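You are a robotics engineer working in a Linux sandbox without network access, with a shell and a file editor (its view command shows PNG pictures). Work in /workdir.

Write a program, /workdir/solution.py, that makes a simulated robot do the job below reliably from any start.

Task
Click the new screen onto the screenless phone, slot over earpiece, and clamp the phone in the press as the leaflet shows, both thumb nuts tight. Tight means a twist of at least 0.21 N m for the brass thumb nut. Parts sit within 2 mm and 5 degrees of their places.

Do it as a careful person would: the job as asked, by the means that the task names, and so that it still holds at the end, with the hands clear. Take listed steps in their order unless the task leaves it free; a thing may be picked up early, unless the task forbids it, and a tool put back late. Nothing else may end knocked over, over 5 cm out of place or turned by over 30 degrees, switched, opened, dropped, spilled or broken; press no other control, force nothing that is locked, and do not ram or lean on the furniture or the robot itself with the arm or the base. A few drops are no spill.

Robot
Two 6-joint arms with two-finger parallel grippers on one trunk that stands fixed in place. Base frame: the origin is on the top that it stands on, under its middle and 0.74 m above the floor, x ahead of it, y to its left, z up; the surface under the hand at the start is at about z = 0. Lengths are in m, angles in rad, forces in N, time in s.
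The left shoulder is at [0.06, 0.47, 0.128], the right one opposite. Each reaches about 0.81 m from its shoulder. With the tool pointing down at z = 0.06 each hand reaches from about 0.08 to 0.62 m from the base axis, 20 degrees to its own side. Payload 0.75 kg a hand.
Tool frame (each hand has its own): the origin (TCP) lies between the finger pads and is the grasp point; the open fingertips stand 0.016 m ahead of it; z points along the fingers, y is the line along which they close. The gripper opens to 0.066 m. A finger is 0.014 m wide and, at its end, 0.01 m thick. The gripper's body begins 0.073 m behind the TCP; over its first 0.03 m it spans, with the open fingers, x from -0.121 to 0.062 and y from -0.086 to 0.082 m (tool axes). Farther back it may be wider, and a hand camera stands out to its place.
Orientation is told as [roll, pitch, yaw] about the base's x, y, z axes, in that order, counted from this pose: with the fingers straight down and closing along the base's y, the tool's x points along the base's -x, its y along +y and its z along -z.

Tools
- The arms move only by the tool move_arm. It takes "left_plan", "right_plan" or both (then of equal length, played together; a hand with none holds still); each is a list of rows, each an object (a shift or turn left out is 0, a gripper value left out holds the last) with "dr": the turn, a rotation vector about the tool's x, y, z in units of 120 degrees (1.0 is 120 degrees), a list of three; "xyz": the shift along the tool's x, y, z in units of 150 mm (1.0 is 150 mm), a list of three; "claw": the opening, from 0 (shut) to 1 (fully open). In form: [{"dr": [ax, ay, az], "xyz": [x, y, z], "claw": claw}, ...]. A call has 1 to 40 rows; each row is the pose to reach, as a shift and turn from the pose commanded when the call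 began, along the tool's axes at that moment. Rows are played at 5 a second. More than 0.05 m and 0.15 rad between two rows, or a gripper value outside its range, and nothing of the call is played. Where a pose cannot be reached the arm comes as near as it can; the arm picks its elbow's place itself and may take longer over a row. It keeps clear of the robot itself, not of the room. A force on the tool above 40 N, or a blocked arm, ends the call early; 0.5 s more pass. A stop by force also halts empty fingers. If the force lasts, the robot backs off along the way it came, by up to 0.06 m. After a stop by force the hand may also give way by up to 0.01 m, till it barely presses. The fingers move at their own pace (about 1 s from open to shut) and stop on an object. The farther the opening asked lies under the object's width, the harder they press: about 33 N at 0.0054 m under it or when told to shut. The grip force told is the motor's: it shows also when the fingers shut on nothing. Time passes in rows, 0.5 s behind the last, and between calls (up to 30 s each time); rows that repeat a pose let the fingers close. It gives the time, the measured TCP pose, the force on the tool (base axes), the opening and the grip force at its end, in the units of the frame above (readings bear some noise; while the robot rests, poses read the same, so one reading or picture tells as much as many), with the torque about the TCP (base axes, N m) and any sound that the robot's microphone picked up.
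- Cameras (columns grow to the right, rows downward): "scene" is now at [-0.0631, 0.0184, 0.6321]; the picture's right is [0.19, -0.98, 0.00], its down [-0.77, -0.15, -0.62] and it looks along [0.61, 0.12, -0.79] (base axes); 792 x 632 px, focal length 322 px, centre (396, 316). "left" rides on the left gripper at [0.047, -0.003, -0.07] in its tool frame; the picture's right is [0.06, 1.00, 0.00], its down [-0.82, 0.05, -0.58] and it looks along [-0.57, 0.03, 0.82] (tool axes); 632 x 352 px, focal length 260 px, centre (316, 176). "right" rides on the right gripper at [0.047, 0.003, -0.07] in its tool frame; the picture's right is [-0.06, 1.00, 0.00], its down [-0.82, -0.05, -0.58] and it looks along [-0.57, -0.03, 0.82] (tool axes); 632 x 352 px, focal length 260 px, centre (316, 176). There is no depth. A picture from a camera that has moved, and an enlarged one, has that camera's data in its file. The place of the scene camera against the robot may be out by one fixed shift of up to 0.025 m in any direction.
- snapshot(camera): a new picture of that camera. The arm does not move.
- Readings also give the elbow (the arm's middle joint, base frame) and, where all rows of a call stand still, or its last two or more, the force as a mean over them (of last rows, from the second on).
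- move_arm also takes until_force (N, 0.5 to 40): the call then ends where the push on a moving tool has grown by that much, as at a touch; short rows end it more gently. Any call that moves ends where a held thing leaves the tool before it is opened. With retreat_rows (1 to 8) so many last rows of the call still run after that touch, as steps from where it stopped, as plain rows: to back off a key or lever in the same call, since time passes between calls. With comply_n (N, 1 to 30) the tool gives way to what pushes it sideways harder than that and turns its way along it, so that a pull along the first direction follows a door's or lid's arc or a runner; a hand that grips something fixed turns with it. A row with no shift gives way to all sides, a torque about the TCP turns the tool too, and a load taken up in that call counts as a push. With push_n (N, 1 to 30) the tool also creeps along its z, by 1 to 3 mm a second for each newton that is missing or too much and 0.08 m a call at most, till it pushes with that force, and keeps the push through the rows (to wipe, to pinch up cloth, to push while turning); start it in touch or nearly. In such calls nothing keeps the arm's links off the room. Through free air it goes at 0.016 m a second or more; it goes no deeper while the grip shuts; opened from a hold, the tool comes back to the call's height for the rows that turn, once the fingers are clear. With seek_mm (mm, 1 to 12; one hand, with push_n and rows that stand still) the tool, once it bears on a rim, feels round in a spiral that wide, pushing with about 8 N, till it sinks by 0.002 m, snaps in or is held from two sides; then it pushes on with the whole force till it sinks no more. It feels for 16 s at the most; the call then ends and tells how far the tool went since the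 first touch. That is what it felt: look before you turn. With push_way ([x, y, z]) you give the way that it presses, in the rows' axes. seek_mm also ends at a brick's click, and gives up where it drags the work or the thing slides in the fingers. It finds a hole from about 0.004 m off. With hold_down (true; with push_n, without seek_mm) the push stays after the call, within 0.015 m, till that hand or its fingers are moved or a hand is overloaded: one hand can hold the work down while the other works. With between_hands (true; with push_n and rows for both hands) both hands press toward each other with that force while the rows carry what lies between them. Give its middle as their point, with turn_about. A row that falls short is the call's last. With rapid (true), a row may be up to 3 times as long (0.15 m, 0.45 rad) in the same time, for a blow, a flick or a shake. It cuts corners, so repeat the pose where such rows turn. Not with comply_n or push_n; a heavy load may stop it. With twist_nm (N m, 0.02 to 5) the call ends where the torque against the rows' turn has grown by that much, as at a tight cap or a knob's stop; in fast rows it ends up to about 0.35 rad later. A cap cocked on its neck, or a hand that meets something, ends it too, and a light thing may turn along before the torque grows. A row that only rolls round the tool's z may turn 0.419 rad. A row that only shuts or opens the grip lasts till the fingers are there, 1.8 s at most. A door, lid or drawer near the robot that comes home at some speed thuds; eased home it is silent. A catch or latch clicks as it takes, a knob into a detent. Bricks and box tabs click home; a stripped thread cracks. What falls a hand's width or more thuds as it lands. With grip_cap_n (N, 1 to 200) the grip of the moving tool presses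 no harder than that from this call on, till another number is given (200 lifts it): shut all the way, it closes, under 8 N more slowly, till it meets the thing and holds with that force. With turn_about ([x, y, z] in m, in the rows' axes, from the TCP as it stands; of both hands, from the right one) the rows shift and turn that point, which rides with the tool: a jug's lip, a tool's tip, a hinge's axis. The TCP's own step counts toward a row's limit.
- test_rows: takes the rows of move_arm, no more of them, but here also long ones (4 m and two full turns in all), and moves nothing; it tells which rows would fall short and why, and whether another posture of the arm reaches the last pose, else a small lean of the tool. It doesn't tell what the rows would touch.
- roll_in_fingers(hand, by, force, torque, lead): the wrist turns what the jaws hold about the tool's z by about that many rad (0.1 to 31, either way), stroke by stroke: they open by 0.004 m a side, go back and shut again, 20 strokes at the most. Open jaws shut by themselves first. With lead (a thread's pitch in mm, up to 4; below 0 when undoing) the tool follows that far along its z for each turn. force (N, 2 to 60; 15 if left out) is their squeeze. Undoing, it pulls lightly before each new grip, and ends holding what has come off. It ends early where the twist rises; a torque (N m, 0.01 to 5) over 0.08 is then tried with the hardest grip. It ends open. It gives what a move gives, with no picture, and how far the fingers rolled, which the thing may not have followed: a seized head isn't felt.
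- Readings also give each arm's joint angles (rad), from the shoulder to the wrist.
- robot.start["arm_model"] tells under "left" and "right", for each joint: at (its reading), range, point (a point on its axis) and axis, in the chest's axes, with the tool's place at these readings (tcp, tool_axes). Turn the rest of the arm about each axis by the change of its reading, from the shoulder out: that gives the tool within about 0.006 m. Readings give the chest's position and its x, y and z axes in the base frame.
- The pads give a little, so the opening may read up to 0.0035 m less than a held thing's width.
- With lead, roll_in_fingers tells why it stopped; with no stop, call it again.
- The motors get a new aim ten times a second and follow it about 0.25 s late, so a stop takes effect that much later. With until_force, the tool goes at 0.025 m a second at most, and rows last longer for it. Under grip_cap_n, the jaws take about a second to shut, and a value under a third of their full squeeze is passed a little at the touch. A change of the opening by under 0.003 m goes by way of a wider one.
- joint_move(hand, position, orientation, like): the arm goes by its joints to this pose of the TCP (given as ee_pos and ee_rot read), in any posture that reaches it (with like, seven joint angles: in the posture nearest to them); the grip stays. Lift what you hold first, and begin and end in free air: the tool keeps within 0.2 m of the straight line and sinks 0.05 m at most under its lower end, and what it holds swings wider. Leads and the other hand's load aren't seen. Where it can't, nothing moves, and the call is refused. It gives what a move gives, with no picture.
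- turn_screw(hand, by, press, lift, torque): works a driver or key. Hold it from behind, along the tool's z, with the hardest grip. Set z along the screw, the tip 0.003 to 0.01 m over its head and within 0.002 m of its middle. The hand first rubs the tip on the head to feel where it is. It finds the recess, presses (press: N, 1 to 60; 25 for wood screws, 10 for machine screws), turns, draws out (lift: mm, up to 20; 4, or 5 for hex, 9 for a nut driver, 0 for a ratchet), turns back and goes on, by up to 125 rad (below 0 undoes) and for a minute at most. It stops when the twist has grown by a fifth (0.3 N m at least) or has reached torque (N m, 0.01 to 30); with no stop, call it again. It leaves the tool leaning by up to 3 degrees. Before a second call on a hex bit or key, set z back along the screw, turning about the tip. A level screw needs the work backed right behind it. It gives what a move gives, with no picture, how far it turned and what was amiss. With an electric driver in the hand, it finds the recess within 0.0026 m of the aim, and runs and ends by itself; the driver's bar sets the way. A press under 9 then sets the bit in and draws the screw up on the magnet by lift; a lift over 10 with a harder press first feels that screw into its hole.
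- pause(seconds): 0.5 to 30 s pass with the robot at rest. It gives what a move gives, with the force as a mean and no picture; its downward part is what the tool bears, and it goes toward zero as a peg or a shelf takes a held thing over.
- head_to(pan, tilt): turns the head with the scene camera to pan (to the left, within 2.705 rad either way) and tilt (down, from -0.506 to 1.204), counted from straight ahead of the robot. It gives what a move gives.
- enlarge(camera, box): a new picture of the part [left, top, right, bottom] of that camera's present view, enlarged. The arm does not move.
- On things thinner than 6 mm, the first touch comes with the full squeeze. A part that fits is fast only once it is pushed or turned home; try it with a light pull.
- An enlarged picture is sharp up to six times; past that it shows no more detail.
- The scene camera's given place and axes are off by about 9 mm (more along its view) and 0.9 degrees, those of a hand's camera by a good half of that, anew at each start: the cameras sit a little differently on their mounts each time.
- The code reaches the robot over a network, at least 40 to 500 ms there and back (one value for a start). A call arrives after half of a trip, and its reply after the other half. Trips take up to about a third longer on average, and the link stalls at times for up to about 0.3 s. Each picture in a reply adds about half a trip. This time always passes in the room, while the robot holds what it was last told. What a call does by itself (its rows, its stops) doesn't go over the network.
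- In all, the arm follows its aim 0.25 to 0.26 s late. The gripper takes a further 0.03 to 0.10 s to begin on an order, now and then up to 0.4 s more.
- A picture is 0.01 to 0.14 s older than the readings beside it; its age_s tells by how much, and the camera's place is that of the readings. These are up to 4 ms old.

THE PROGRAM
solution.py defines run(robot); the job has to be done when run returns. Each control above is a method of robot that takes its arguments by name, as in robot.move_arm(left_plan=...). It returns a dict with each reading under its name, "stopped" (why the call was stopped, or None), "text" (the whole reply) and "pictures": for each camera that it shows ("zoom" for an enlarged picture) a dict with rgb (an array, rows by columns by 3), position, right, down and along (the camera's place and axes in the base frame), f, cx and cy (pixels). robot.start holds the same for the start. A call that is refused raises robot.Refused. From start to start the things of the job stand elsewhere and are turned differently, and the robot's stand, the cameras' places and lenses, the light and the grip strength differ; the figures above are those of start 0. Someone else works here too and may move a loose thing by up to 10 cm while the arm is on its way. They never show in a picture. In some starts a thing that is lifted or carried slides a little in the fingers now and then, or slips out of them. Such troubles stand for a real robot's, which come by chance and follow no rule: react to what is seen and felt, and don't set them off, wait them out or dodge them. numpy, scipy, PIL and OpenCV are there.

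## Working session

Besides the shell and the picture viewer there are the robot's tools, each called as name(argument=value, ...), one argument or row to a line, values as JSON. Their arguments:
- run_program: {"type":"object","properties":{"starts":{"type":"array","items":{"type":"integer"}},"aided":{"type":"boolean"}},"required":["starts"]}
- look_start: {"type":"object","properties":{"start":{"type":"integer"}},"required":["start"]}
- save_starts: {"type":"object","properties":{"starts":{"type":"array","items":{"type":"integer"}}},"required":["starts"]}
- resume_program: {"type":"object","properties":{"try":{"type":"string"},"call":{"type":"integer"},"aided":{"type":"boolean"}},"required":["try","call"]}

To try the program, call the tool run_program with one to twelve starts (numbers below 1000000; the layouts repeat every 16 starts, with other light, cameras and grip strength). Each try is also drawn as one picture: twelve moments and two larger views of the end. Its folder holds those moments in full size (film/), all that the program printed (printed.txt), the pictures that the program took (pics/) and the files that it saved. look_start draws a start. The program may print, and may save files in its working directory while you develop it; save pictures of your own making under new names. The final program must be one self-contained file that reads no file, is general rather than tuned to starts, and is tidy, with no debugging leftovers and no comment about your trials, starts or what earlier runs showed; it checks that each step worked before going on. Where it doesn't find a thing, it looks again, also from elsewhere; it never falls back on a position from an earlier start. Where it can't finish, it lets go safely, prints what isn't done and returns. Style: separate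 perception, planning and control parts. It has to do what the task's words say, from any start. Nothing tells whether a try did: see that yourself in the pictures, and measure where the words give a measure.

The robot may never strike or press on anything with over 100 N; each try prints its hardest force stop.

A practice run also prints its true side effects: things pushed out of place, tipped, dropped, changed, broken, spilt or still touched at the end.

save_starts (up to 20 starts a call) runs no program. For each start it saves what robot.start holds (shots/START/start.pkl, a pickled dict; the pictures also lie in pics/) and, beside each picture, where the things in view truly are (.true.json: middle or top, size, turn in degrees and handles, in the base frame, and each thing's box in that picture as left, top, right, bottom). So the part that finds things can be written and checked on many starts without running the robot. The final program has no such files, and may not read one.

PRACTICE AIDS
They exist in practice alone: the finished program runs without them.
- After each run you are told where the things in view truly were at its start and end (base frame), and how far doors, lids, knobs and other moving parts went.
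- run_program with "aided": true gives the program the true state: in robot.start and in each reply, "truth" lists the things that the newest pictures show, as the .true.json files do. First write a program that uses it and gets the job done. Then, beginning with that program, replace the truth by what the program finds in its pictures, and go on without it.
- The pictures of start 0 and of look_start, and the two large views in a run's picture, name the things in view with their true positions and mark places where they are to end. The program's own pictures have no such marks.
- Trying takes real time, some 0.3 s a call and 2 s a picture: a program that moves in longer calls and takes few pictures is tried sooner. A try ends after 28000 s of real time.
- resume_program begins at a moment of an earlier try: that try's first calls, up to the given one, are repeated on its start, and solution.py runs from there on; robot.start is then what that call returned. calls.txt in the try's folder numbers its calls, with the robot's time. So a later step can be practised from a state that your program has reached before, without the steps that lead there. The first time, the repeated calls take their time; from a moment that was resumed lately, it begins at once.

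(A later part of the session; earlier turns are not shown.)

```bash
cd /workdir && cat src/g_job.py
```

```text
# =============================================================================
# The job
# =============================================================================

def offset_from(seat, part):
    """How a part lies against the nearest of the poses that are as good as its seat."""
    return min((between(T, part.world) for T in alike(part, seat)), key=lambda off: abs(off[5]))


def is_near(part, seat):
    off = offset_from(seat, part)
    return norm(off[:2]) < 10 * MM and norm(off[3:]) < 15 * DEG


def sits(part, seat):
    off = offset_from(seat, part)
    if not part.shape.symmetry:
        return norm(off[:2]) < 1.6 * MM and -10 * MM < off[2] < 2 * MM and norm(off[3:5]) < 8 * DEG
    level = norm(off[3:5] * (0.6 if is_slab(part) else 1, 1)) < 2 * DEG
    straight = abs(off[5]) < (1.2 if part.name == 'screen' else 3) * DEG
    return norm(off[:2]) < 1.6 * MM and -3.5 * MM < off[2] < 2 * MM and level and straight


class Handler:
    """Picks parts up and puts them down, with one arm at a time."""

    ATTEMPTS = 16
    CARRY_HEIGHT = 48 * MM
    SPOTS = [(0.3, 0.3), (0.3, -0.3), (0.14, 0.2), (0.14, -0.2), (0.44, 0.16), (0.44, -0.16), (0.24, 0.0),
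             (0.44, 0.44), (0.44, -0.44), (0.0, 0.24), (0.0, -0.24)]

    def __init__(self, arms, bench, planner, clicked):
        self.arms, self.bench, self.planner, self.clicked = arms, bench, planner, clicked
        self.origins = {}

    def make_room_for(self, arm):
        for other in self.arms:
            if other is not arm:
                other.park()

    def locate(self, part):
        """Find a part anew: with the arms out of the way, else from above its last place, else all over the bench."""
        bench = self.bench
        self.make_room_for(None)
        bench.new_overview()
        if bench.find(part, fallen=True):
            return
        for x, y in [part.world[:2, 3]] + self.SPOTS:
            for arm, place in self.planner.lookouts(x, y):
                self.make_room_for(arm)
                arm.travel(place, claw=1.0)
                if bench.find(part, arm.picture(), (x - 0.13, x + 0.13, y - 0.13, y + 0.13), fallen=True):
                    return
        raise Trouble('the %s is not to be seen' % part.name)

    # ----- picking up -----

    def look_at_loose(self, arm, part, wide):
        demand(self.bench.sight_part(arm, part, wide), 'the %s is not where it was' % part.name)

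    def pick(self, part, move):
        arm = move.arm
        part.local = move.source
        over = (22 * MM if is_upset(part) else part.shape.top - apply(move.grasp, TIP_CORNERS)[:, 2].min()) + 7 * MM
        across = (part.world @ move.grasp)[:3, 1]
        along = np.cross(across, (0, 0, 1)) / np.hypot(*across[:2])
        up = np.cross(along, across)

        def target(height):
            return shifted(part.world @ move.grasp, height * up)

        def bring_to(height, sideways, upward, tries):
            scales = np.array([along * (0.3 if part.shape.symmetry else 1), across, up * sideways / upward])

            def miss(q):
                T = arm.true_pose(q)
                turn = between(target(0), T)[3:]
                return np.r_[scales @ apply(T - target(height), FINGER_TIP), turn * (0.11, 0.04, 0.04)]
            arm.settle(miss, lambda m: np.abs(m).max() < sideways, tries)

        self.make_room_for(arm)
        arm.travel(raised(target(0), (38 if is_upset(part) else 60) * MM), claw=opening_for(part) / FULL_GAP)
        self.look_at_loose(arm, part, wide=True)
        arm.go(target(over))
        self.look_at_loose(arm, part, wide=False)
        bring_to(over, max((opening_for(part) - part.shape.width) / 2 - 2.2 * MM, 1.3 * MM) / 1.5, 4 * MM, 5)
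        last = 1.5 * MM * move.scrapes
        arm.go(target(last), stride=5 * MM)
        demand((arm.hand.world - target(last))[2, 3] < 4.5 * MM, 'the fingers find no room beside the %s' % part.name)
        bring_to(last, 1.8 * MM, (1.5 if move.scrapes else 1) * MM, 3)
        if move.scrapes:
            arm.sink((arm.hand.world - target(0))[2, 3] + 2 * MM, rest=False)
            arm.ease(8)
        arm.grip(0)
        demand(self.holds(arm, part), 'the fingers missed the %s' % part.name)
        part.attach(arm.hand)
        arm.load = HANDLING[part.name].weight

    @staticmethod
    def holds(arm, part):
        return -5 * MM < arm.gap - part.shape.width < 2 * MM

    @staticmethod
    def overhang(part):
        """How far the fingertips reach below a held part."""
        return -apply(inv(part.local), TIP_CORNERS)[:, 2].min()

    def carry(self, arm, part, *places):
        """Take a held part by way of poses: low over the bench, and above the studs."""
        points = np.vstack([apply(part.local, cloud(part.shape, 15 * MM)), FINGER_TIP, *arm.hand.shape.corners])

        def lack(T):
            x, y, z = apply(inv(self.bench.press.world) @ T, points).T
            away = np.hypot(np.maximum(np.abs(x) - STUD_X, 0), y)
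            return (np.clip(STUD_TOP + 50 * MM - away, self.CARRY_HEIGHT, STUD_TOP + 14 * MM) - z).max()

        arm.travel(*(place @ inv(part.local) for place in places), lack=lack)

    # ----- putting down -----

    def look_at_held(self, arm, part, wide=False):
        demand(self.holds(arm, part), 'the %s slipped' % part.name)
        demand(self.bench.sight_stack(arm, part, wide), 'the %s is not to be seen in the hand' % part.name)

    def look_at_placed(self, arm, part, wide=False):
        demand(self.bench.sight_stack(arm, part, wide), 'the %s is not to be seen in the press' % part.name)

    def bring_over(self, arm, part, entry):
        """Bring a held part over its place in the press. The grip is checked before the part passes the studs."""
        def hand(height, beside=0.0):
            return shifted(entry(), (beside, 0, height)) @ inv(part.local)

        if norm(between(entry(), part.world) * (1, 1, 0, 0.05, 0.05, 0.05)) < 15 * MM:
            arm.go(raised(arm.hand.world, max(entry()[2, 3] - part.world[2, 3], 0) + 8 * MM))
        else:
            self.carry(arm, part, *self.planner.staging(arm, part, raised(entry(), max(55 * MM - entry()[2, 3], 0))))
            demand(self.holds(arm, part) and self.bench.sight_held(arm, part), 'the %s slipped' % part.name)
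            arm.go(hand(14 * MM, (part.world - entry())[0, 3]), hand(14 * MM))
        self.look_at_held(arm, part, wide=True)
        arm.go(hand(4 * MM))

    def line_up(self, arm, part, entry):
        """Hold the part a little above its entry, so that sinking by the shoulder brings it there."""
        ends = np.array([[-0.42, 0, 0], [0.42, 0, 0]]) * part.shape.length * (part.shape.symmetry > 0)

        def miss(q):
            held = arm.true_pose(q) @ part.local
            above = held[2, 3] - entry()[2, 3]
            off = apply(arm.true_pose(arm.by_shoulder(q, -above)) @ part.local, ends) - apply(entry(), ends)
            return np.r_[off[:, :2].ravel(), 0.3 * (above - 4 * MM), 0.03 * held[:2, 2]]

        def within(share):
            return lambda m: max(norm(m[:2]), norm(m[2:4]), *np.abs(m[4:])) < share * HANDLING[part.name].play

        for lap in range(4):
            arm.settle(miss, within(1.0 if lap else 1.3), 6)
            self.look_at_held(arm, part)
            if within(1.15 + 0.1 * lap)(miss(arm.q)):
                return
        demand(within(2)(miss(arm.q)), 'the %s does not line up' % part.name)

    def enter(self, arm, part, entry, end):
        """Start a held part into its guide, if it has one, toward the pose end(). After a miss, aim against it."""
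        ends, lead = [[-0.42 * part.shape.length, 0, 0], [0.42 * part.shape.length, 0, 0]], np.zeros(3)
        guided = (entry() - end())[2, 3] > 3 * MM
        for attempt in range(4):
            self.line_up(arm, part, lambda: shifted(entry(), lead))
            misses = []
            for most in (12 * MM, 5 * MM) if guided else (12 * MM,):
                arm.sink(min(part.world[2, 3] - end()[2, 3] + 0.5 * MM, most))
                if guided:
                    self.look_at_held(arm, part)
                misses.append((part.world - entry())[:3, 3] * (1, 1, 0))
                if guided and apply(part.world, ends)[:, 2].max() < entry()[2, 3] - 1.5 * MM:
                    return
            if not guided and norm(misses[0]) < (1.2 + 0.3 * attempt ** 2) * MM:
                return
            lead = np.clip(lead - (0.6 if guided else 0.3) * misses[0], -1 * MM, 1 * MM)
            arm.go(shifted(entry(), lead + (0, 0, 4 * MM)) @ inv(part.local))
        raise Trouble('the %s does not go in' % part.name)

    def slide_down(self, arm, part, end):
        """Lower a part along its guide. Where it binds, set it straight and go on."""
        def miss(q):
            off = between(end(), arm.true_pose(q) @ part.local)
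            return np.r_[off[:2], 0.05 * off[3:]]

        for attempt in range(4):
            if part.world[2, 3] < end()[2, 3] + 2.5 * MM:
                return
            if attempt:
                arm.follow([arm.q], 30 * MM)
                self.look_at_held(arm, part)
                arm.settle(miss, lambda m: np.abs(m).max() < 0.6 * MM, 3)
            arm.go(raised(end(), -0.5 * MM) @ inv(part.local), stride=6 * MM)

    @staticmethod
    def let_go(arm, part):
        part.attach(None)
        arm.grip(arm.gap + 7 * MM)
        arm.load = 0.0
        arm.go(raised(arm.hand.world, 35 * MM))

    def place(self, arm, part, seat):
        """Put a held part in the press, as far down as the fingertips can follow it."""
        sizes = HANDLING[part.name]

        def no_lower_than(height):
            return raised(seat(), max(height, sizes.ledge + 1 * MM + self.overhang(part)) - sizes.seat)

        entry, end = partial(no_lower_than, sizes.entry), partial(no_lower_than, sizes.seat)
        self.bring_over(arm, part, entry)
        self.enter(arm, part, entry, end)
        self.slide_down(arm, part, end)
        self.let_go(arm, part)
        part.local = raised(part.local, max(sizes.seat - part.world[2, 3], -10 * MM))
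        self.look_at_placed(arm, part)

    def set_down(self, arm, part, place):
        """Lay a held part on the bench."""
        place = raised(place, max(-apply(place @ inv(part.local), TIP_CORNERS)[:, 2].min(), -2 * MM))
        self.carry(arm, part, raised(place, 15 * MM))
        arm.go(place @ inv(part.local), stride=4 * MM)
        self.let_go(arm, part)

    def back_out(self, part, source):
        """After a trouble: put the part back if it is still held, and leave the hands empty."""
        for arm in self.arms:
            if part.rides_on(arm.hand) and arm.gap > 10 * MM:
                try:
                    self.set_down(arm, part, source)
                except Trouble as trouble:
                    print('While putting the %s back: %s.' % (part.name, trouble))
        self.bench.forget(part)
        self.open_hands(part)

    def open_hands(self, part):
        for arm in self.arms:
            arm.load = 0.0
            if not arm.parked:
                arm.grip(max(opening_for(part), arm.gap))

    # ----- pressing -----

    def hover(self, part, arm, T):
        """Bring shut fingers just over the pose T, in which they touch a part in the press."""
        self.make_room_for(arm)
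        arm.travel(raised(T, 15 * MM), claw=0.0)
        self.look_at_placed(arm, part)
        arm.go(raised(T, 3 * MM))
        arm.settle(lambda q: (arm.true_pose(q) - T)[:2, 3], lambda m: norm(m) < 3 * MM, 2)

    def press_on(self, part, along, done):
        """Press on a part in the press with shut fingers, and then harder unless done() holds."""
        arm, T = self.planner.touch(part, along, 0)
        self.hover(part, arm, T)
        for depth in (10 * MM, 13 * MM):
            arm.sink(depth, rest=False)
            if done():
                break
        arm.go(raised(T, 30 * MM))
        self.look_at_placed(arm, part)

    def press_home(self, part, seat):
        """Press on the higher end of a slab that hangs on the studs."""
        for gently in (True, False):
            if sits(part, seat) or norm((part.world - seat)[:2, 3]) > 3 * MM or part.world[2, 3] > STUD_TOP - 5 * MM:
                return
            self.press_on(part, 45 * MM * np.clip(part.world[2, 0] / (2 * DEG), -1, 1), lambda: gently)

    def slide(self, screen, seat):
        """Slide the screen toward its seat with shut fingers: by its middle, or by an end if it is turned."""
        turned = abs(between(seat, screen.world)[5]) > 0.8 * DEG
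        spots = np.array([(x * MM, 0, screen.shape.top) for x in ((-42, 42) if turned else (0,))])
        shifts = (apply(seat, spots) - apply(screen.world, spots)) * (1, 1, 0)
        k = np.linalg.norm(shifts, axis=1).argmax()
        arm, T = self.planner.touch(screen, spots[k, 0], 0)
        self.hover(screen, arm, T)
        arm.wipe(shifts[k] * (1 + 3 * MM / max(norm(shifts[k]), 1 * MM)), 2.7)
        arm.go(raised(arm.hand.world, 30 * MM))
        screen.local = shifted(screen.local, shifts[k] / len(spots))
        self.look_at_placed(arm, screen, wide=True)

    def slide_home(self, screen, seat):
        """Slide a screen that lies a little off on the phone to its place."""
        for _ in range(5):
            on_phone = is_near(screen, seat) and abs((screen.world - seat)[2, 3]) < 4 * MM
            if self.clicked() or sits(screen, seat) or not on_phone:
                return
            self.slide(screen, seat)

    def see_home(self, part, seat):
        """Help a part that is nearly in its place. Tells whether it sits then."""
        if is_slab(part):
            self.press_home(part, seat)
        elif part is self.bench.screen:
            self.slide_home(part, seat)
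        return sits(part, seat) or (part is self.bench.screen and self.clicked())

    # ----- parts that have gone astray -----

    def inspect(self, part, seat):
        """Take a close look at a part that has been found anew."""
        arm, T = self.planner.touch(part, 0, 0)
        self.make_room_for(arm)
        arm.travel(raised(T, 40 * MM), claw=opening_for(part) / FULL_GAP)
        seen = self.bench.sight_fallen(arm, part)
        demand(seen or not is_near(part, seat), 'the %s is not to be seen in the press' % part.name)

    def drag(self, part, arm, T, shift):
        """Drag a part by pressing on its middle with shut fingers."""
        self.make_room_for(arm)
        arm.travel(raised(T, 25 * MM), claw=0.0)
        arm.go(raised(T, 3 * MM + 10 * MM * tilt_of(part.world)))
        arm.wipe(shift * (1 + 12 * MM / norm(shift)), 2.5 + HANDLING[part.name].weight)
        arm.go(raised(arm.hand.world, 30 * MM))

    # ----- whole moves -----

    def put_aside(self, part, move):
        demand(move is not None, 'the %s is out of reach' % part.name)
        self.pick(part, move)
        self.set_down(move.arm, part, move.goal)

    def attempt(self, part, seat, missed):
        """One try at bringing a part to its seat, or into a state from which it gets there. Tells whether it sits."""
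< truncated lines 327-328 >
...ssed)
        hard = move is None or len(missed) >= (1 if tilt_of(part.world) > 2 * DEG else 2)
        stuck = hard and part.shape.symmetry and not self.lies_well(part, move)
        drag = self.planner.drag(part, goals) if stuck else None
        if drag is not None:
            missed.clear()
            self.drag(part, *drag)
        elif move is not None:
            missed.append(move.source @ move.grasp)
            self.pick(part, move)
            missed.clear()
            turn = inv(seat()) @ move.goal
            self.place(move.arm, part, lambda: seat() @ turn)
            return self.see_home(part, seat())
        else:
            self.put_aside(part, self.planner.tipping(part) if is_upset(part) else self.planner.relay(part, goals))
        self.bench.forget(part)
        return False

    def lies_well(self, part, move):
        """Whether a part can be taken as it lies, though no arm reaches both it and its seat."""
        return move is None and self.planner.best(part, [part.world]) is not None and tilt_of(part.world) < 2 * DEG

    def install(self, part, seat):
        """Bring a part to the pose seat(). After a trouble, begin again from wherever it has got to."""
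        missed = []
        for _ in range(self.ATTEMPTS):
            lost = part not in self.bench.known
            if lost:
                self.locate(part)
            source = part.world
            self.origins.setdefault(part, source)
            try:
                if lost:
                    self.inspect(part, seat())
                if self.see_home(part, seat()) or self.attempt(part, seat, missed):
                    self.bench.stack.append(part)
                    return
            except Trouble as trouble:
                print('Trying again: %s.' % trouble)
                self.back_out(part, source)
        raise Trouble('the %s does not come to its place' % part.name)

    def take_out(self, part):
        """Take a part off the press: to where it lay at first, or else to a bare spot."""
        goals = alike(part, self.origins[part])
        self.bench.stack.remove(part)
        for _ in range(4):
            try:
                self.put_aside(part, self.planner.best(part, goals) or self.planner.relay(part, goals))
            except Trouble as trouble:
                print('Trying again: %s.' % trouble)
                self.back_out(part, goals[0])
            self.locate(part)
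            if not self.bench.press.tops(part.world[None, :3, 3]).any():
                return self.bench.forget(part)
        raise Trouble('the %s does not come off the press' % part.name)


class Turner:
    """Runs the nuts down their studs and tightens them, by strokes of the wrist."""

    STROKE, STEP, FINE_STEP = 4.7, 0.27, 0.08
    LAPS = 2 * [1.2] + [0.4] + 21 * [0.8] + 20 * [1.6]
    WRIST_STIFFNESS, WRIST_PLAY = 8.5, 0.006
    BEARING, TIGHT, FIRM = 0.17, 0.28, 0.345
    ROOM, SEEN_DOWN = 0.6 * MM, 3 * MM
    OPENING = 38 * MM

    def __init__(self, bench, planner, handler):
        self.bench, self.planner, self.handler, self.clicked = bench, planner, handler, handler.clicked

    def on_stud(self, k, height):
        return level_over(self.bench.press, height) @ pose((k * STUD_X, 0, 0))

    def stand_upright(self, nut, height):
        nut.local = self.on_stud(np.sign(apply(inv(self.bench.press.world), nut.world[:3, 3])[0]), height)

    def seen_height(self, arm, nut):
        """How high the pictures show a nut above the plate."""
        counted = nut.local
        for _ in range(3):
            if self.bench.sight_nut(arm, nut):
                height, nut.local = nut.world[2, 3] - PLATE_TOP, counted
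                return height
            arm.go(raised(arm.hand.world, 12 * MM) @ pose(turn=(0, 0, 0.4)))
        raise Trouble('a nut is not on its stud')

    def centre_on(self, arm, nut, tolerance):
        """Set the wrist's own axis on the nut's, however the wrist is rolled."""
        goal = apply(self.planner.turner(nut)[1], (0, 0, 13 * MM))

        def miss(q):
            T = arm.true_pose(q * (np.arange(6) != ROLL))
            return np.r_[(apply(T, (0, 0, 13 * MM)) - goal) * (1, 1, 0.65), 0.04 * T[:2, 2]]

        arm.settle(miss, lambda m: np.abs(m).max() < tolerance, 4)

    def go_to(self, nut, look):
        """Bring open fingers round a nut on its stud."""
        arm, T = self.planner.turner(nut)
        if norm((arm.hand.world - T)[:3, 3]) > 5 * MM:
            self.handler.make_room_for(arm)
            arm.travel(raised(T, 25 * MM), claw=40 * MM / FULL_GAP)
            if look:
                self.seen_height(arm, nut)
            arm.go(raised(T, 20 * MM), T, stride=7 * MM)
        self.centre_on(arm, nut, 0.9 * MM)
        return arm

    def take_hold(self, arm, nut):
        arm.grip(0)
        demand(self.handler.holds(arm, nut), 'the fingers missed a nut')

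    def twist(self, arm):
        """The twist on the nut, from the wrist's reading and from how far it trails its aim."""
        return (arm.reply[arm.side + '_torque'][2] + self.WRIST_STIFFNESS * (arm.roll_lag - self.WRIST_PLAY)) / 2

    def spin(self, arm, nut, angle):
        """Turn a free nut, clockwise or back. Tells whether it ran all the way."""
        count = int(np.ceil(abs(angle) / self.STROKE))
        end, free = angle / count / 2, True
        for _ in range(count):
            if free:
                arm.roll_to(-end, self.OPENING)
                self.centre_on(arm, nut, 1.3 * MM)
                self.take_hold(arm, nut)
                free = arm.roll_to(end, twist_nm=0.2 if angle > 0 else 0.7)
                nut.local = raised(nut.local, -(arm.wound + end) * THREAD_LEAD)
        arm.roll_to(0, self.OPENING)
        return free

    def run_down(self, nut):
        """Run a nut that lies on its thread down until it is just short of the plate."""
        start = HANDLING['nut'].seat
        self.stand_upright(nut, start if nut.world[2, 3] > start - 2 * MM else nut.world[2, 3])
        for lap in range(4):
            arm = self.go_to(nut, look=not lap)
            free = self.spin(arm, nut, max(nut.world[2, 3] - PLATE_TOP - self.ROOM, 0.1 * MM) / THREAD_LEAD)
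            height = self.seen_height(arm, nut)
            if height < self.SEEN_DOWN:
                self.stand_upright(nut, PLATE_TOP + self.ROOM)
                return
            self.stand_upright(nut, PLATE_TOP + height - 1.6 * MM)
            if not free:
                self.spin(self.go_to(nut, look=False), nut, -np.pi)
        raise Trouble('a nut does not run down')

    def run_up(self, nut):
        """Undo a nut until it lies loose on its thread."""
        loose, height = HANDLING['nut'].seat - PLATE_TOP, 0.0
        for _ in range(3):
            arm = self.go_to(nut, look=False)
            self.stand_upright(nut, PLATE_TOP + height)
            self.spin(arm, nut, (height - loose - 2 * MM) / THREAD_LEAD)
            self.stand_upright(nut, PLATE_TOP + loose)
            height = self.seen_height(arm, nut)
            if height > loose - 1.5 * MM:
                return
        raise Trouble('a nut does not come undone')

    def turn_on(self, nut, angle, look):
        """Turn a nut on in steps, fine ones once it bears, and no further if the screen pops. Gives the last twist."""
        arm = self.go_to(nut, look)
        aim, twist, most = -angle / 2, 0.0, 0.0
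        arm.roll_to(aim)
        self.take_hold(arm, nut)
        held = self.clicked()
        while most < self.FIRM and aim < angle / 2 + (0.5 if most > self.BEARING else -0.1) and self.clicked() >= held:
            aim += self.FINE_STEP if most > self.BEARING else min(self.STEP, angle / 2 - aim)
            arm.roll_to(aim)
            twist = self.twist(arm)
            most = max(most, twist)
        if most > self.BEARING:
            arm.roll_to(arm.wound)
        arm.grip(self.OPENING)
        return twist

    def tighten(self, nuts):
        """Turn the nuts by turns until each withstands the twist after the other. Gives their last twists.

        A nut that gets ahead tips the plate, and the screen pops. Then the other one catches up first.
        """
        nut, ahead, tight, look = nuts[0], None, [], False
        for visit, lap in enumerate(self.LAPS):
            held = self.clicked()
            try:
                twist = self.turn_on(nut, lap, look or visit % 16 > 13)
                tight, look = tight + [twist] if twist > self.TIGHT else [], False
            except Trouble as trouble:
                print('Trying again: %s.' % trouble)
                self.handler.open_hands(nut)
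                self.handler.make_room_for(None)
                tight, look = [], True
            if len(tight) == 3:
                return tight[1:]
            ahead = None if self.clicked() or tight else nut if held else ahead
            nut = next(other for other in nuts if other is not (ahead or nut))
        raise Trouble('a nut does not come tight')


class Job:
    """The steps of the leaflet."""

    def __init__(self, robot):
        self.robot, self.sounds = robot, []
        self.arms = [Arm(robot, side, self.sounds) for side in ('left', 'right')]
        self.bench = Bench(robot, self.arms)
        self.planner = Planner(self.bench, self.arms)
        self.handler = Handler(self.arms, self.bench, self.planner, self.clicked)
        self.turner = Turner(self.bench, self.planner, self.handler)

    def get_ready(self):
        bench = self.bench
        self.handler.make_room_for(None)
        bench.survey()
        x, y = bench.press.world[:2, 3]
        for arm, beside, height in [(self.arms[0], 0.13, 0.16), (self.arms[1], -0.13, 0.16), (self.arms[0], 0.09, 0.2)]:
            self.handler.make_room_for(arm)
            arm.travel(flat(x, y + beside, height, -np.sign(beside) * np.pi / 2) @ DOWN)
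            if bench.align_with_arm(arm):
                return
        raise Trouble('the hand cameras do not find the press')

    def lay_on(self, part, below, turn=0.0):
        self.handler.install(part, lambda: level_over(below, HANDLING[part.name].seat) @ flat(0, 0, 0, turn))

    def fit_mould(self):
        self.lay_on(self.bench.mould, self.bench.press)

    def fit_phone(self):
        """The earpiece goes to the left, as on the leaflet."""
        mould = self.bench.mould
        self.lay_on(self.bench.phone, mould, 0 if np.sin(yaw_of(mould.world)) < 0 else np.pi)

    def lay_screen(self):
        self.lay_on(self.bench.screen, self.bench.phone)

    def clicked(self):
        return [sound for sound in self.sounds if sound in ('snap', 'pop')][-1:] == ['snap']

    def click_screen(self):
        """Press in the middle and at the ends. A screen that does not click then is caught on the phone's rim."""
        screen = self.bench.screen
        for _ in range(6):
            try:
                for along in (0, 35 * MM, -35 * MM):
                    self.handler.press_on(screen, along, self.clicked)
                    if self.clicked():
                        return
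                self.handler.slide(screen, level_over(self.bench.phone, HANDLING['screen'].seat))
            except Trouble as trouble:
                print('While pressing on the screen: %s.' % trouble)
            if self.clicked():
                return
            print('Trying again: the screen does not click.')
            self.bench.forget(screen)
            self.lay_screen()
        raise Trouble('the screen does not click')

    def fit_pad(self):
        self.lay_on(self.bench.pad, self.bench.press)

    def fit_plate(self):
        self.lay_on(self.bench.plate, self.bench.press)

    def pair_nuts(self):
        """Each nut with the stud that it is brought to most easily."""
        for nut in self.bench.nuts:
            if nut not in self.bench.known:
                self.handler.locate(nut)

        def cost(nut, k):
            move = self.planner.best(nut, alike(nut, self.turner.on_stud(k, HANDLING['nut'].seat)))
            return 20 if move is None else move.cost

        return min((list(zip(self.bench.nuts, sides)) for sides in ((1, -1), (-1, 1))),
                   key=lambda pairs: sum(cost(*pair) for pair in pairs))

    def fit_nut(self, nut, k):
        for _ in range(3):
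            self.handler.install(nut, lambda: self.turner.on_stud(k, HANDLING['nut'].seat))
            try:
                return self.turner.run_down(nut)
            except Trouble as trouble:
                print('Trying again: %s.' % trouble)
                self.handler.back_out(nut, nut.world)
        raise Trouble('a nut does not run down')

    def fit_nuts(self):
        for nut, k in self.pair_nuts():
            self.fit_nut(nut, k)

    def top_down(self, parts):
        return [body for body in reversed(self.bench.stack) if body in parts]

    def open_press(self):
        bench = self.bench
        for part in self.top_down(bench.nuts + [bench.plate, bench.pad]):
            if part in bench.nuts:
                self.turner.run_up(part)
            self.handler.take_out(part)

    def tighten_nuts(self):
        """Uneven pressure can unclick the screen and shift it. Then the press is opened and the screen clicked anew."""
        twists = self.turner.tighten(self.top_down(self.bench.nuts))
        for _ in range(2):
            if not self.clicked():
                print('Trying again: the screen has come loose.')
                for step in (self.open_press, self.click_screen, self.fit_pad, self.fit_plate, self.fit_nuts):
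                    step()
                twists = self.turner.tighten(self.top_down(self.bench.nuts))
        demand(self.clicked(), 'the screen has come loose')
        print('The screen is on and clamped. The nuts withstood %.2f and %.2f N m.' % tuple(twists))

    def steps(self):
        return [('look at the bench', self.get_ready), ('put the mould on the studs', self.fit_mould),
                ('lay the phone in the mould', self.fit_phone), ('lay the screen on the phone', self.lay_screen),
                ('click the screen on', self.click_screen), ('lay the pad on', self.fit_pad),
                ('lay the plate on', self.fit_plate), ('run the nuts down', self.fit_nuts),
                ('tighten the nuts', self.tighten_nuts)]

    def withdraw(self):
        """Open the fingers and take the hands away."""
        for arm in self.arms:
            try:
                if not arm.parked:
                    arm.grip(max(arm.gap + 7 * MM, 40 * MM))
                arm.park()
            except Trouble as trouble:
                print('While withdrawing: %s.' % trouble)


def run(robot):
    job = Job(robot)
    steps = job.steps()
    for k, (_, step) in enumerate(steps):
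        try:
            step()
        except (Trouble, robot.Refused) as trouble:
            print('Stopped: %s. Not done: %s.' % (trouble, ', '.join(name for name, _ in steps[k:])))
            break
    job.withdraw()
```

```bash
cd /workdir && cat src/e_control.py
```

```text
# =============================================================================
# Control
# =============================================================================

DOWN = np.diag([-1.0, 1.0, -1.0, 1.0])
JOINTS = [0, 1, 3, 4, 5, 6]
WAIST, SHOULDER, FOREARM, PITCH, ROLL = 0, 1, 3, 4, 5
TRAVEL_HEIGHT = 0.115


class Chain:
    """The kinematics of one arm."""

    def __init__(self, start, side):
        model, chest = start['arm_model'][side], np.array(start['chest position'])
        self.at = np.array(model['at'])[JOINTS]
        self.limits = np.array(model['range'])[JOINTS]
        self.points = np.array(model['point'])[JOINTS] + chest
        self.axes = np.array(model['axis'])[JOINTS]
        self.axes /= np.linalg.norm(self.axes, axis=1, keepdims=True)
        self.home = pose(model['tcp'] + chest, Rotation.from_matrix(np.array(model['tool_axes']).T).as_rotvec())
        self.shoulder = self.points[SHOULDER]
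        self.clockwise = -np.sign(self.axes[ROLL, 2])
        self.wrist = apply(inv(self.home), self.points[PITCH])

    def forward(self, q):
        """The tool's pose and its Jacobian, in the tool's axes."""
        T, points, axes = np.eye(4), [], []
        for point, axis, angle in zip(self.points, self.axes, q - self.at):
            points.append(apply(T, point))
            axes.append(T[:3, :3] @ axis)
            turn = pose(turn=axis * angle)
            turn[:3, 3] = point - turn[:3, :3] @ point
            T = T @ turn
        T, axes = T @ self.home, np.array(axes)
        return T, np.vstack([(np.cross(axes, T[:3, 3] - points) @ T[:3, :3]).T, (axes @ T[:3, :3]).T])

    def pose(self, q):
        return self.forward(q)[0]

    def inverse(self, T, q=None):
        q = self.guess(T) if q is None else q.copy()
        for _ in range(30):
            now, J = self.forward(q)
            miss = between(now, T)
            if norm(miss) < 1e-6:
                break
            step = np.linalg.solve(J.T @ J + 1e-5 * np.eye(6), J.T @ miss)
            q += step * min(1, 0.4 / np.abs(step).max())
        return q

    def guess(self, T):
        """The start posture, with the waist and the roll turned toward a pose."""
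        (x0, y0), (x1, y1) = (self.points[PITCH] - self.shoulder)[:2], (apply(T, self.wrist) - self.shoulder)[:2]
        swing = wrap(np.arctan2(y1, x1) - np.arctan2(y0, x0))
        q = self.at.copy()
        q[WAIST] += swing * np.sign(self.axes[WAIST, 2])
        q[ROLL] = wrap(q[ROLL] - self.clockwise * (yaw_of(T) - yaw_of(self.home) - swing))
        return q

    def stretch(self, T):
        """The distance from the shoulder to the wrist with the tool at a pose."""
        return norm(apply(T, self.wrist) - self.shoulder)

    def radius(self, q):
        return norm((self.pose(q)[:3, 3] - self.shoulder)[:2])


class HandError:
    """Learns how the true hand differs from its reading: by joint offsets, a shift, and a local rest."""

    OFFSETS = np.array([0.012, 0.012, 0.012, 0.025, 0.025, 0.04])
    LOCAL, OLD, NEW = spread(2, 2, 0.7, 0.7), spread(1.5, 1.5, 0.6, 0.6), spread(0.02, 0.02, 0.01, 0.01)

    def __init__(self, chain):
        self.chain = chain
        self.places, self.errors, self.weights = [], [], None

    def describe(self, q):
        T, J = self.chain.forward(q)
        return q, np.c_[J * self.OFFSETS, np.vstack([T[:3, :3].T * 5 * MM, np.zeros((3, 3))])]

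    def covariance(self, a, b):
        return a[1] @ b[1].T + np.exp(-(norm(a[0] - b[0]) / 0.5) ** 2) * np.diag(self.LOCAL ** 2)

    def learn(self, q, error):
        older = [k for k, place in enumerate(self.places) if norm(place[0] - q) > 0.06][-25:]
        self.places = [self.places[k] for k in older] + [self.describe(q)]
        self.errors = [self.errors[k] for k in older] + [error]
        K = np.block([[self.covariance(a, b) for b in self.places] for a in self.places])
        noise = np.concatenate([self.OLD] * len(older) + [self.NEW])
        self.weights = np.linalg.solve(K + np.diag(noise ** 2), np.concatenate(self.errors))

    def at(self, q):
        if not self.places:
            return np.zeros(6)
        here = self.describe(q)
        return np.hstack([self.covariance(here, place) for place in self.places]) @ self.weights


class Arm:
    """Moves one soft arm so that its true hand comes to the pose asked for.

    The joints sag, stick and then jump. Each aim therefore leads its joint by
    the friction, and fine moves are repeated until the readings are right.
    """

    JUMP, BIAS = 0.002, np.array([3, 6, 6, 5, 5, 4]) * 1e-3
    PUSHING = 18.0

    def __init__(self, robot, side, sounds):
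        self.robot, self.side, self.sounds = robot, side, sounds
        self.chain = Chain(robot.start, side)
        self.error = HandError(self.chain)
        self.hand = Body('hand', gripper_shape())
        self.blades = [Body('blade', blade_shape(k), parent=self.hand) for k in (-1, 1)]
        self.bulk = [self.hand] + self.blades
        self.q = np.array(robot.start[side + '_joint angles'])[JOINTS]
        self.reply = None
        self.read(robot.start)
        self.aim, self.bias, self.load = self.q.copy(), np.zeros(6), 0.0
        self.camera = Body('camera', parent=self.hand)
        self.camera.put(camera_pose(robot.start['pictures'][side]))
        self.mount = self.camera.local
        self.finger_views = []
        self.calibrate_camera(View(robot.start['pictures'][side], self.camera))
        self.parked = False

    # ----- readings -----

    def read(self, reply):
        if reply is not self.reply:
            self.sounds += re.findall('[a-z]+', reply.get('heard') or '')
        self.reply = reply
        turn = Rotation.from_euler('xyz', reply[self.side + '_ee_rot']).as_rotvec()
        self.q = self.chain.inverse(pose(reply[self.side + '_ee_pos'], turn) @ DOWN,
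                                    np.array(reply[self.side + '_joint angles'])[JOINTS])
        self.gap = reply[self.side + '_finger_gap']
        self.hand.local = self.true_pose(self.q)
        for k, blade in zip((-1, 1), self.blades):
            blade.local = pose((0, k * self.gap / 2, 0))

    def true_pose(self, q):
        return moved(self.chain.pose(q), self.error.at(q))

    def joints_for(self, T, near=None):
        q = self.chain.inverse(T, near)
        for _ in range(3):
            q = self.chain.inverse(T @ inv(moved(np.eye(4), self.error.at(q))), q)
        return q

    def learn(self):
        """Take the hand's present, measured pose as true."""
        self.error.learn(self.q, between(self.chain.pose(self.q), self.hand.world))

    def picture(self):
        return View(self.robot.snapshot(camera=self.side)['pictures'][self.side], self.camera)

    def calibrate_camera(self, view):
        """Find how the camera sits on the hand, from the fingers that it sees."""
        fingers = [Body('finger', finger_shape(k), blade.local, self.hand) for k, blade in zip((-1, 1), self.blades)]
        self.finger_views += [(view, finger) for finger in fingers]
        self.camera.local = self.mount
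        Fit(self.finger_views, {self.camera: spread(4.5, 5, 0.35, 0.35)}, []).search((4, 2, 1)).refine()

    # ----- moves -----

    def sag(self, q):
        T = self.chain.pose(q)
        outward = (T[:3, 3] - self.chain.shoulder)[:2]
        lean = T[:2, 2] @ outward / norm(outward)
        shoulder = (42 + 6.5 * self.load) * norm(outward) - 2.5
        return np.array([0, shoulder, 8.5 + 0.8 * self.load, 0, 8 * lean, 0]) * 1e-3 + self.bias

    def friction(self, q):
        return np.array([2.3, 3.5 + 23 * self.chain.radius(q), 7.5, 3.5, 4, 4]) * 1e-3

    def command(self, control, **arguments):
        try:
            self.read(control(**arguments))
        except self.robot.Refused as refusal:
            raise Trouble('the %s arm refused a move (%s)' % (self.side, refusal))

    def play(self, aims, claw=None, **options):
        """Send joint aims as rows. Tells whether they all ran; a stop is a trouble unless the options ask for one."""
        self.parked = False
        for k in range(0, len(aims), 40):
            origin, rows = self.chain.pose(self.aim), []
            for aim in aims[k:k + 40]:
                step = between(origin, self.chain.pose(aim))
                rows.append({'xyz': (step[:3] / 0.15).tolist(), 'dr': (step[3:] / (120 * DEG)).tolist()})
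            if claw is not None:
                rows[0]['claw'] = claw
            self.command(self.robot.move_arm, **{self.side + '_plan': rows}, **options)
            self.aim = aim
            stop = self.reply['stopped'] or ('out of reach' in self.reply['text'] and 'out of reach')
            if stop:
                self.rest()
                demand(options, 'the %s arm was %s' % (self.side, stop.split(';')[0]))
                return False
        return True

    def move_by_joints(self, aim):
        """Set the aim outright. Rows only shift it."""
        T = self.chain.pose(aim)
        self.command(self.robot.joint_move, hand=self.side, position=T[:3, 3].tolist(),
                     orientation=Rotation.from_matrix((T @ DOWN)[:3, :3]).as_euler('xyz').tolist(),
                     like=list(self.reply[self.side + '_joint angles']))
        self.aim = aim

    def rest(self):
        """After a stop, whose place is not told: aim so that the arm stays where it is."""
        self.aim = self.q.copy()
        self.move_by_joints(self.q - self.sag(self.q))

    def spaced(self, aims, stride):
        """The aims with others between them, so that no row is too long."""
        out, last = [], self.aim
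        for aim in aims:
            step = between(self.chain.pose(last), self.chain.pose(aim))
            count = int(max(norm(step[:3]) / stride, norm(step[3:]) / 0.12, np.abs(aim - last).max() / 0.12)) + 1
            out += [last + (aim - last) * (k + 1) / count for k in range(count)]
            last = aim
        return out

    def follow(self, way, stride, claw=None, rest=True, **options):
        """Go along joint readings. At the end the aim lets the joints rest, unless they are to push on."""
        aims, anchor, sense = [], self.q, np.zeros(6)
        for q in way:
            moves = np.abs(q - anchor) > 0.0012
            sense, anchor = np.where(moves, np.sign(q - anchor), sense), np.where(moves, q, anchor)
            aims.append(q - self.sag(q) + sense * self.friction(q))
        last = way[-1] - self.sag(way[-1]) if rest else aims[-1]
        self.play(self.spaced(aims, stride) + [aims[-1], last], claw, **options)

    def line(self, start, target, stride):
        """Joint readings along the straight way from a posture to a pose."""
        origin, way = self.true_pose(start), [start]
        step = between(origin, target)
        count = int(max(norm(step[:3]) / stride, norm(step[3:]) / 0.1)) + 1
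        for k in range(count):
            way.append(self.joints_for(moved(origin, step * (k + 1) / count), way[-1]))
        return way[1:]

    def go(self, *targets, stride=14 * MM, **options):
        """Go straight to each pose in turn."""
        way = [self.q]
        for target in targets:
            way += self.line(way[-1], target, stride)
        self.follow(way[1:], 30 * MM, **options)

    def travel(self, *targets, claw=None, lack=lambda T: TRAVEL_HEIGHT - T[2, 3]):
        """Up, over the poses, clear of the mast and down to the last. lack(pose) tells how far the way must rise."""
        def lifted(T):
            return raised(T, max(lack(T), 0))

        up = self.line(self.q, lifted(self.hand.world), 10 * MM)
        tops = [self.joints_for(lifted(T)) for T in targets]
        across = [up[-1]]
        for goal in [self.clear_of_mast(q) for q in across + tops] + tops[-1:]:
            across += list(np.linspace(across[-1], goal, int(np.abs(goal - across[-1]).max() / 0.02) + 2)[1:])
        across = [self.joints_for(lifted(self.true_pose(q)), q) for q in self.thinned(across)]
        self.follow(self.thinned([self.q] + up) + across + self.line(tops[-1], targets[-1], 20 * MM), 45 * MM, claw)

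    def thinned(self, way):
        """The way after its first posture, with as few rows as a calm pace allows."""
        out = [way[0]]
        for q, after in zip(way[1:], way[2:]):
            step = between(self.chain.pose(out[-1]), self.chain.pose(after))
            if norm(step[:3]) > 32 * MM or norm(step[3:]) > 0.115:
                out.append(q)
        return out[1:] + [way[-1]]

    def clear_of_mast(self, q):
        q = q.copy()
        while norm(self.chain.pose(q)[:2, 3]) < 0.21:
            q[WAIST] -= 0.02
        return q

    def park(self):
        """Go out of the way, to where the arm hides nothing."""
        if not self.parked:
            place = pose((0.3, self.chain.shoulder[1], 0.22)) @ DOWN
            if self.hand.world[2, 3] < 0.2:
                self.travel(place)
            self.move_by_joints(self.chain.inverse(place))
            self.parked = True

    def nudge(self, miss):
        """Lessen miss(q), a vector in m, with the joints that promise most for their jumps."""
        now = miss(self.q)
        J = np.array([miss(self.q + 1e-3 * unit) - now for unit in np.eye(6)]).T / 1e-3
        options = []
        for chosen in list(product((False, True), repeat=6))[1:]:
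            step, part = np.zeros(6), J[:, chosen]
            step[list(chosen)] = -np.linalg.solve(part.T @ part + 4e-4 * np.eye(sum(chosen)), part.T @ now)
            if np.all(np.abs(step[list(chosen)]) > 0.0013):
                options.append((norm(now + J @ step) ** 2 + norm(part * self.JUMP) ** 2, step))
        if options:
            step = min(options, key=FIRST)[1]
            goal = self.q + step
            self.follow([goal], 30 * MM)
            left_over = (step != 0) * np.clip(self.q - goal, -0.005, 0.005)
            self.bias = np.clip(self.bias + 0.2 * left_over, -self.BIAS, self.BIAS)

    def settle(self, miss, good, tries):
        """Nudge until good(miss) holds, but do not keep pushing on something."""
        for _ in range(tries):
            if good(miss(self.q)) or norm(self.reply[self.side + '_force']) > self.PUSHING:
                return
            self.nudge(miss)

    def by_shoulder(self, q, height):
        """The posture that lies higher by the shoulder's turn alone."""
        return q - np.eye(6)[SHOULDER] * height / self.chain.radius(q)

    def sink(self, depth, **options):
        """Go down by the shoulder alone, while the other joints stick where they are."""
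        self.follow([self.by_shoulder(self.q, -depth * k) for k in (0.3, 0.65, 1)], 30 * MM, **options)

    def ease(self, force):
        """Take the aim back until the hand presses with no more than about this force."""
        share, resting = force / max(norm(self.reply[self.side + '_force']), force), self.q - self.sag(self.q)
        if share < 0.8:
            self.play([resting + share * (self.aim - resting)])

    def wipe(self, shift, force):
        """Press down on what is just below, and keep pressing along a level shift."""
        way = self.line(self.q, shifted(self.hand.world, shift), max(3.5 * MM, norm(shift) / 26))
        down = -self.chain.pose(self.aim)[2, :3]
        self.follow([self.q] * 9 + way, 30 * MM, push_n=force, push_way=down.tolist())
        self.rest()

    @property
    def wound(self):
        """How far the wrist is rolled from its middle, clockwise from above."""
        return self.chain.clockwise * self.q[ROLL]

    @property
    def roll_lag(self):
        """How far the wrist's roll trails its aim, clockwise from above."""
        return self.chain.clockwise * self.aim[ROLL] - self.wound

    def roll_to(self, angle, gap=None, **options):
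        """Turn the hand about its own axis, after opening to a gap if one is given. Tells whether it got there."""
        turn = np.eye(6)[ROLL] * (self.chain.clockwise * angle - self.aim[ROLL])
        aims = list(np.linspace(self.aim, self.aim + turn, int(norm(turn) / 0.4) + 2))
        return self.play(aims if gap else aims[1:], gap and gap / FULL_GAP, **options)

    def grip(self, gap):
        """Open to a gap, or shut with 0."""
        self.play([self.aim], claw=min(gap / FULL_GAP, 1.0))
```

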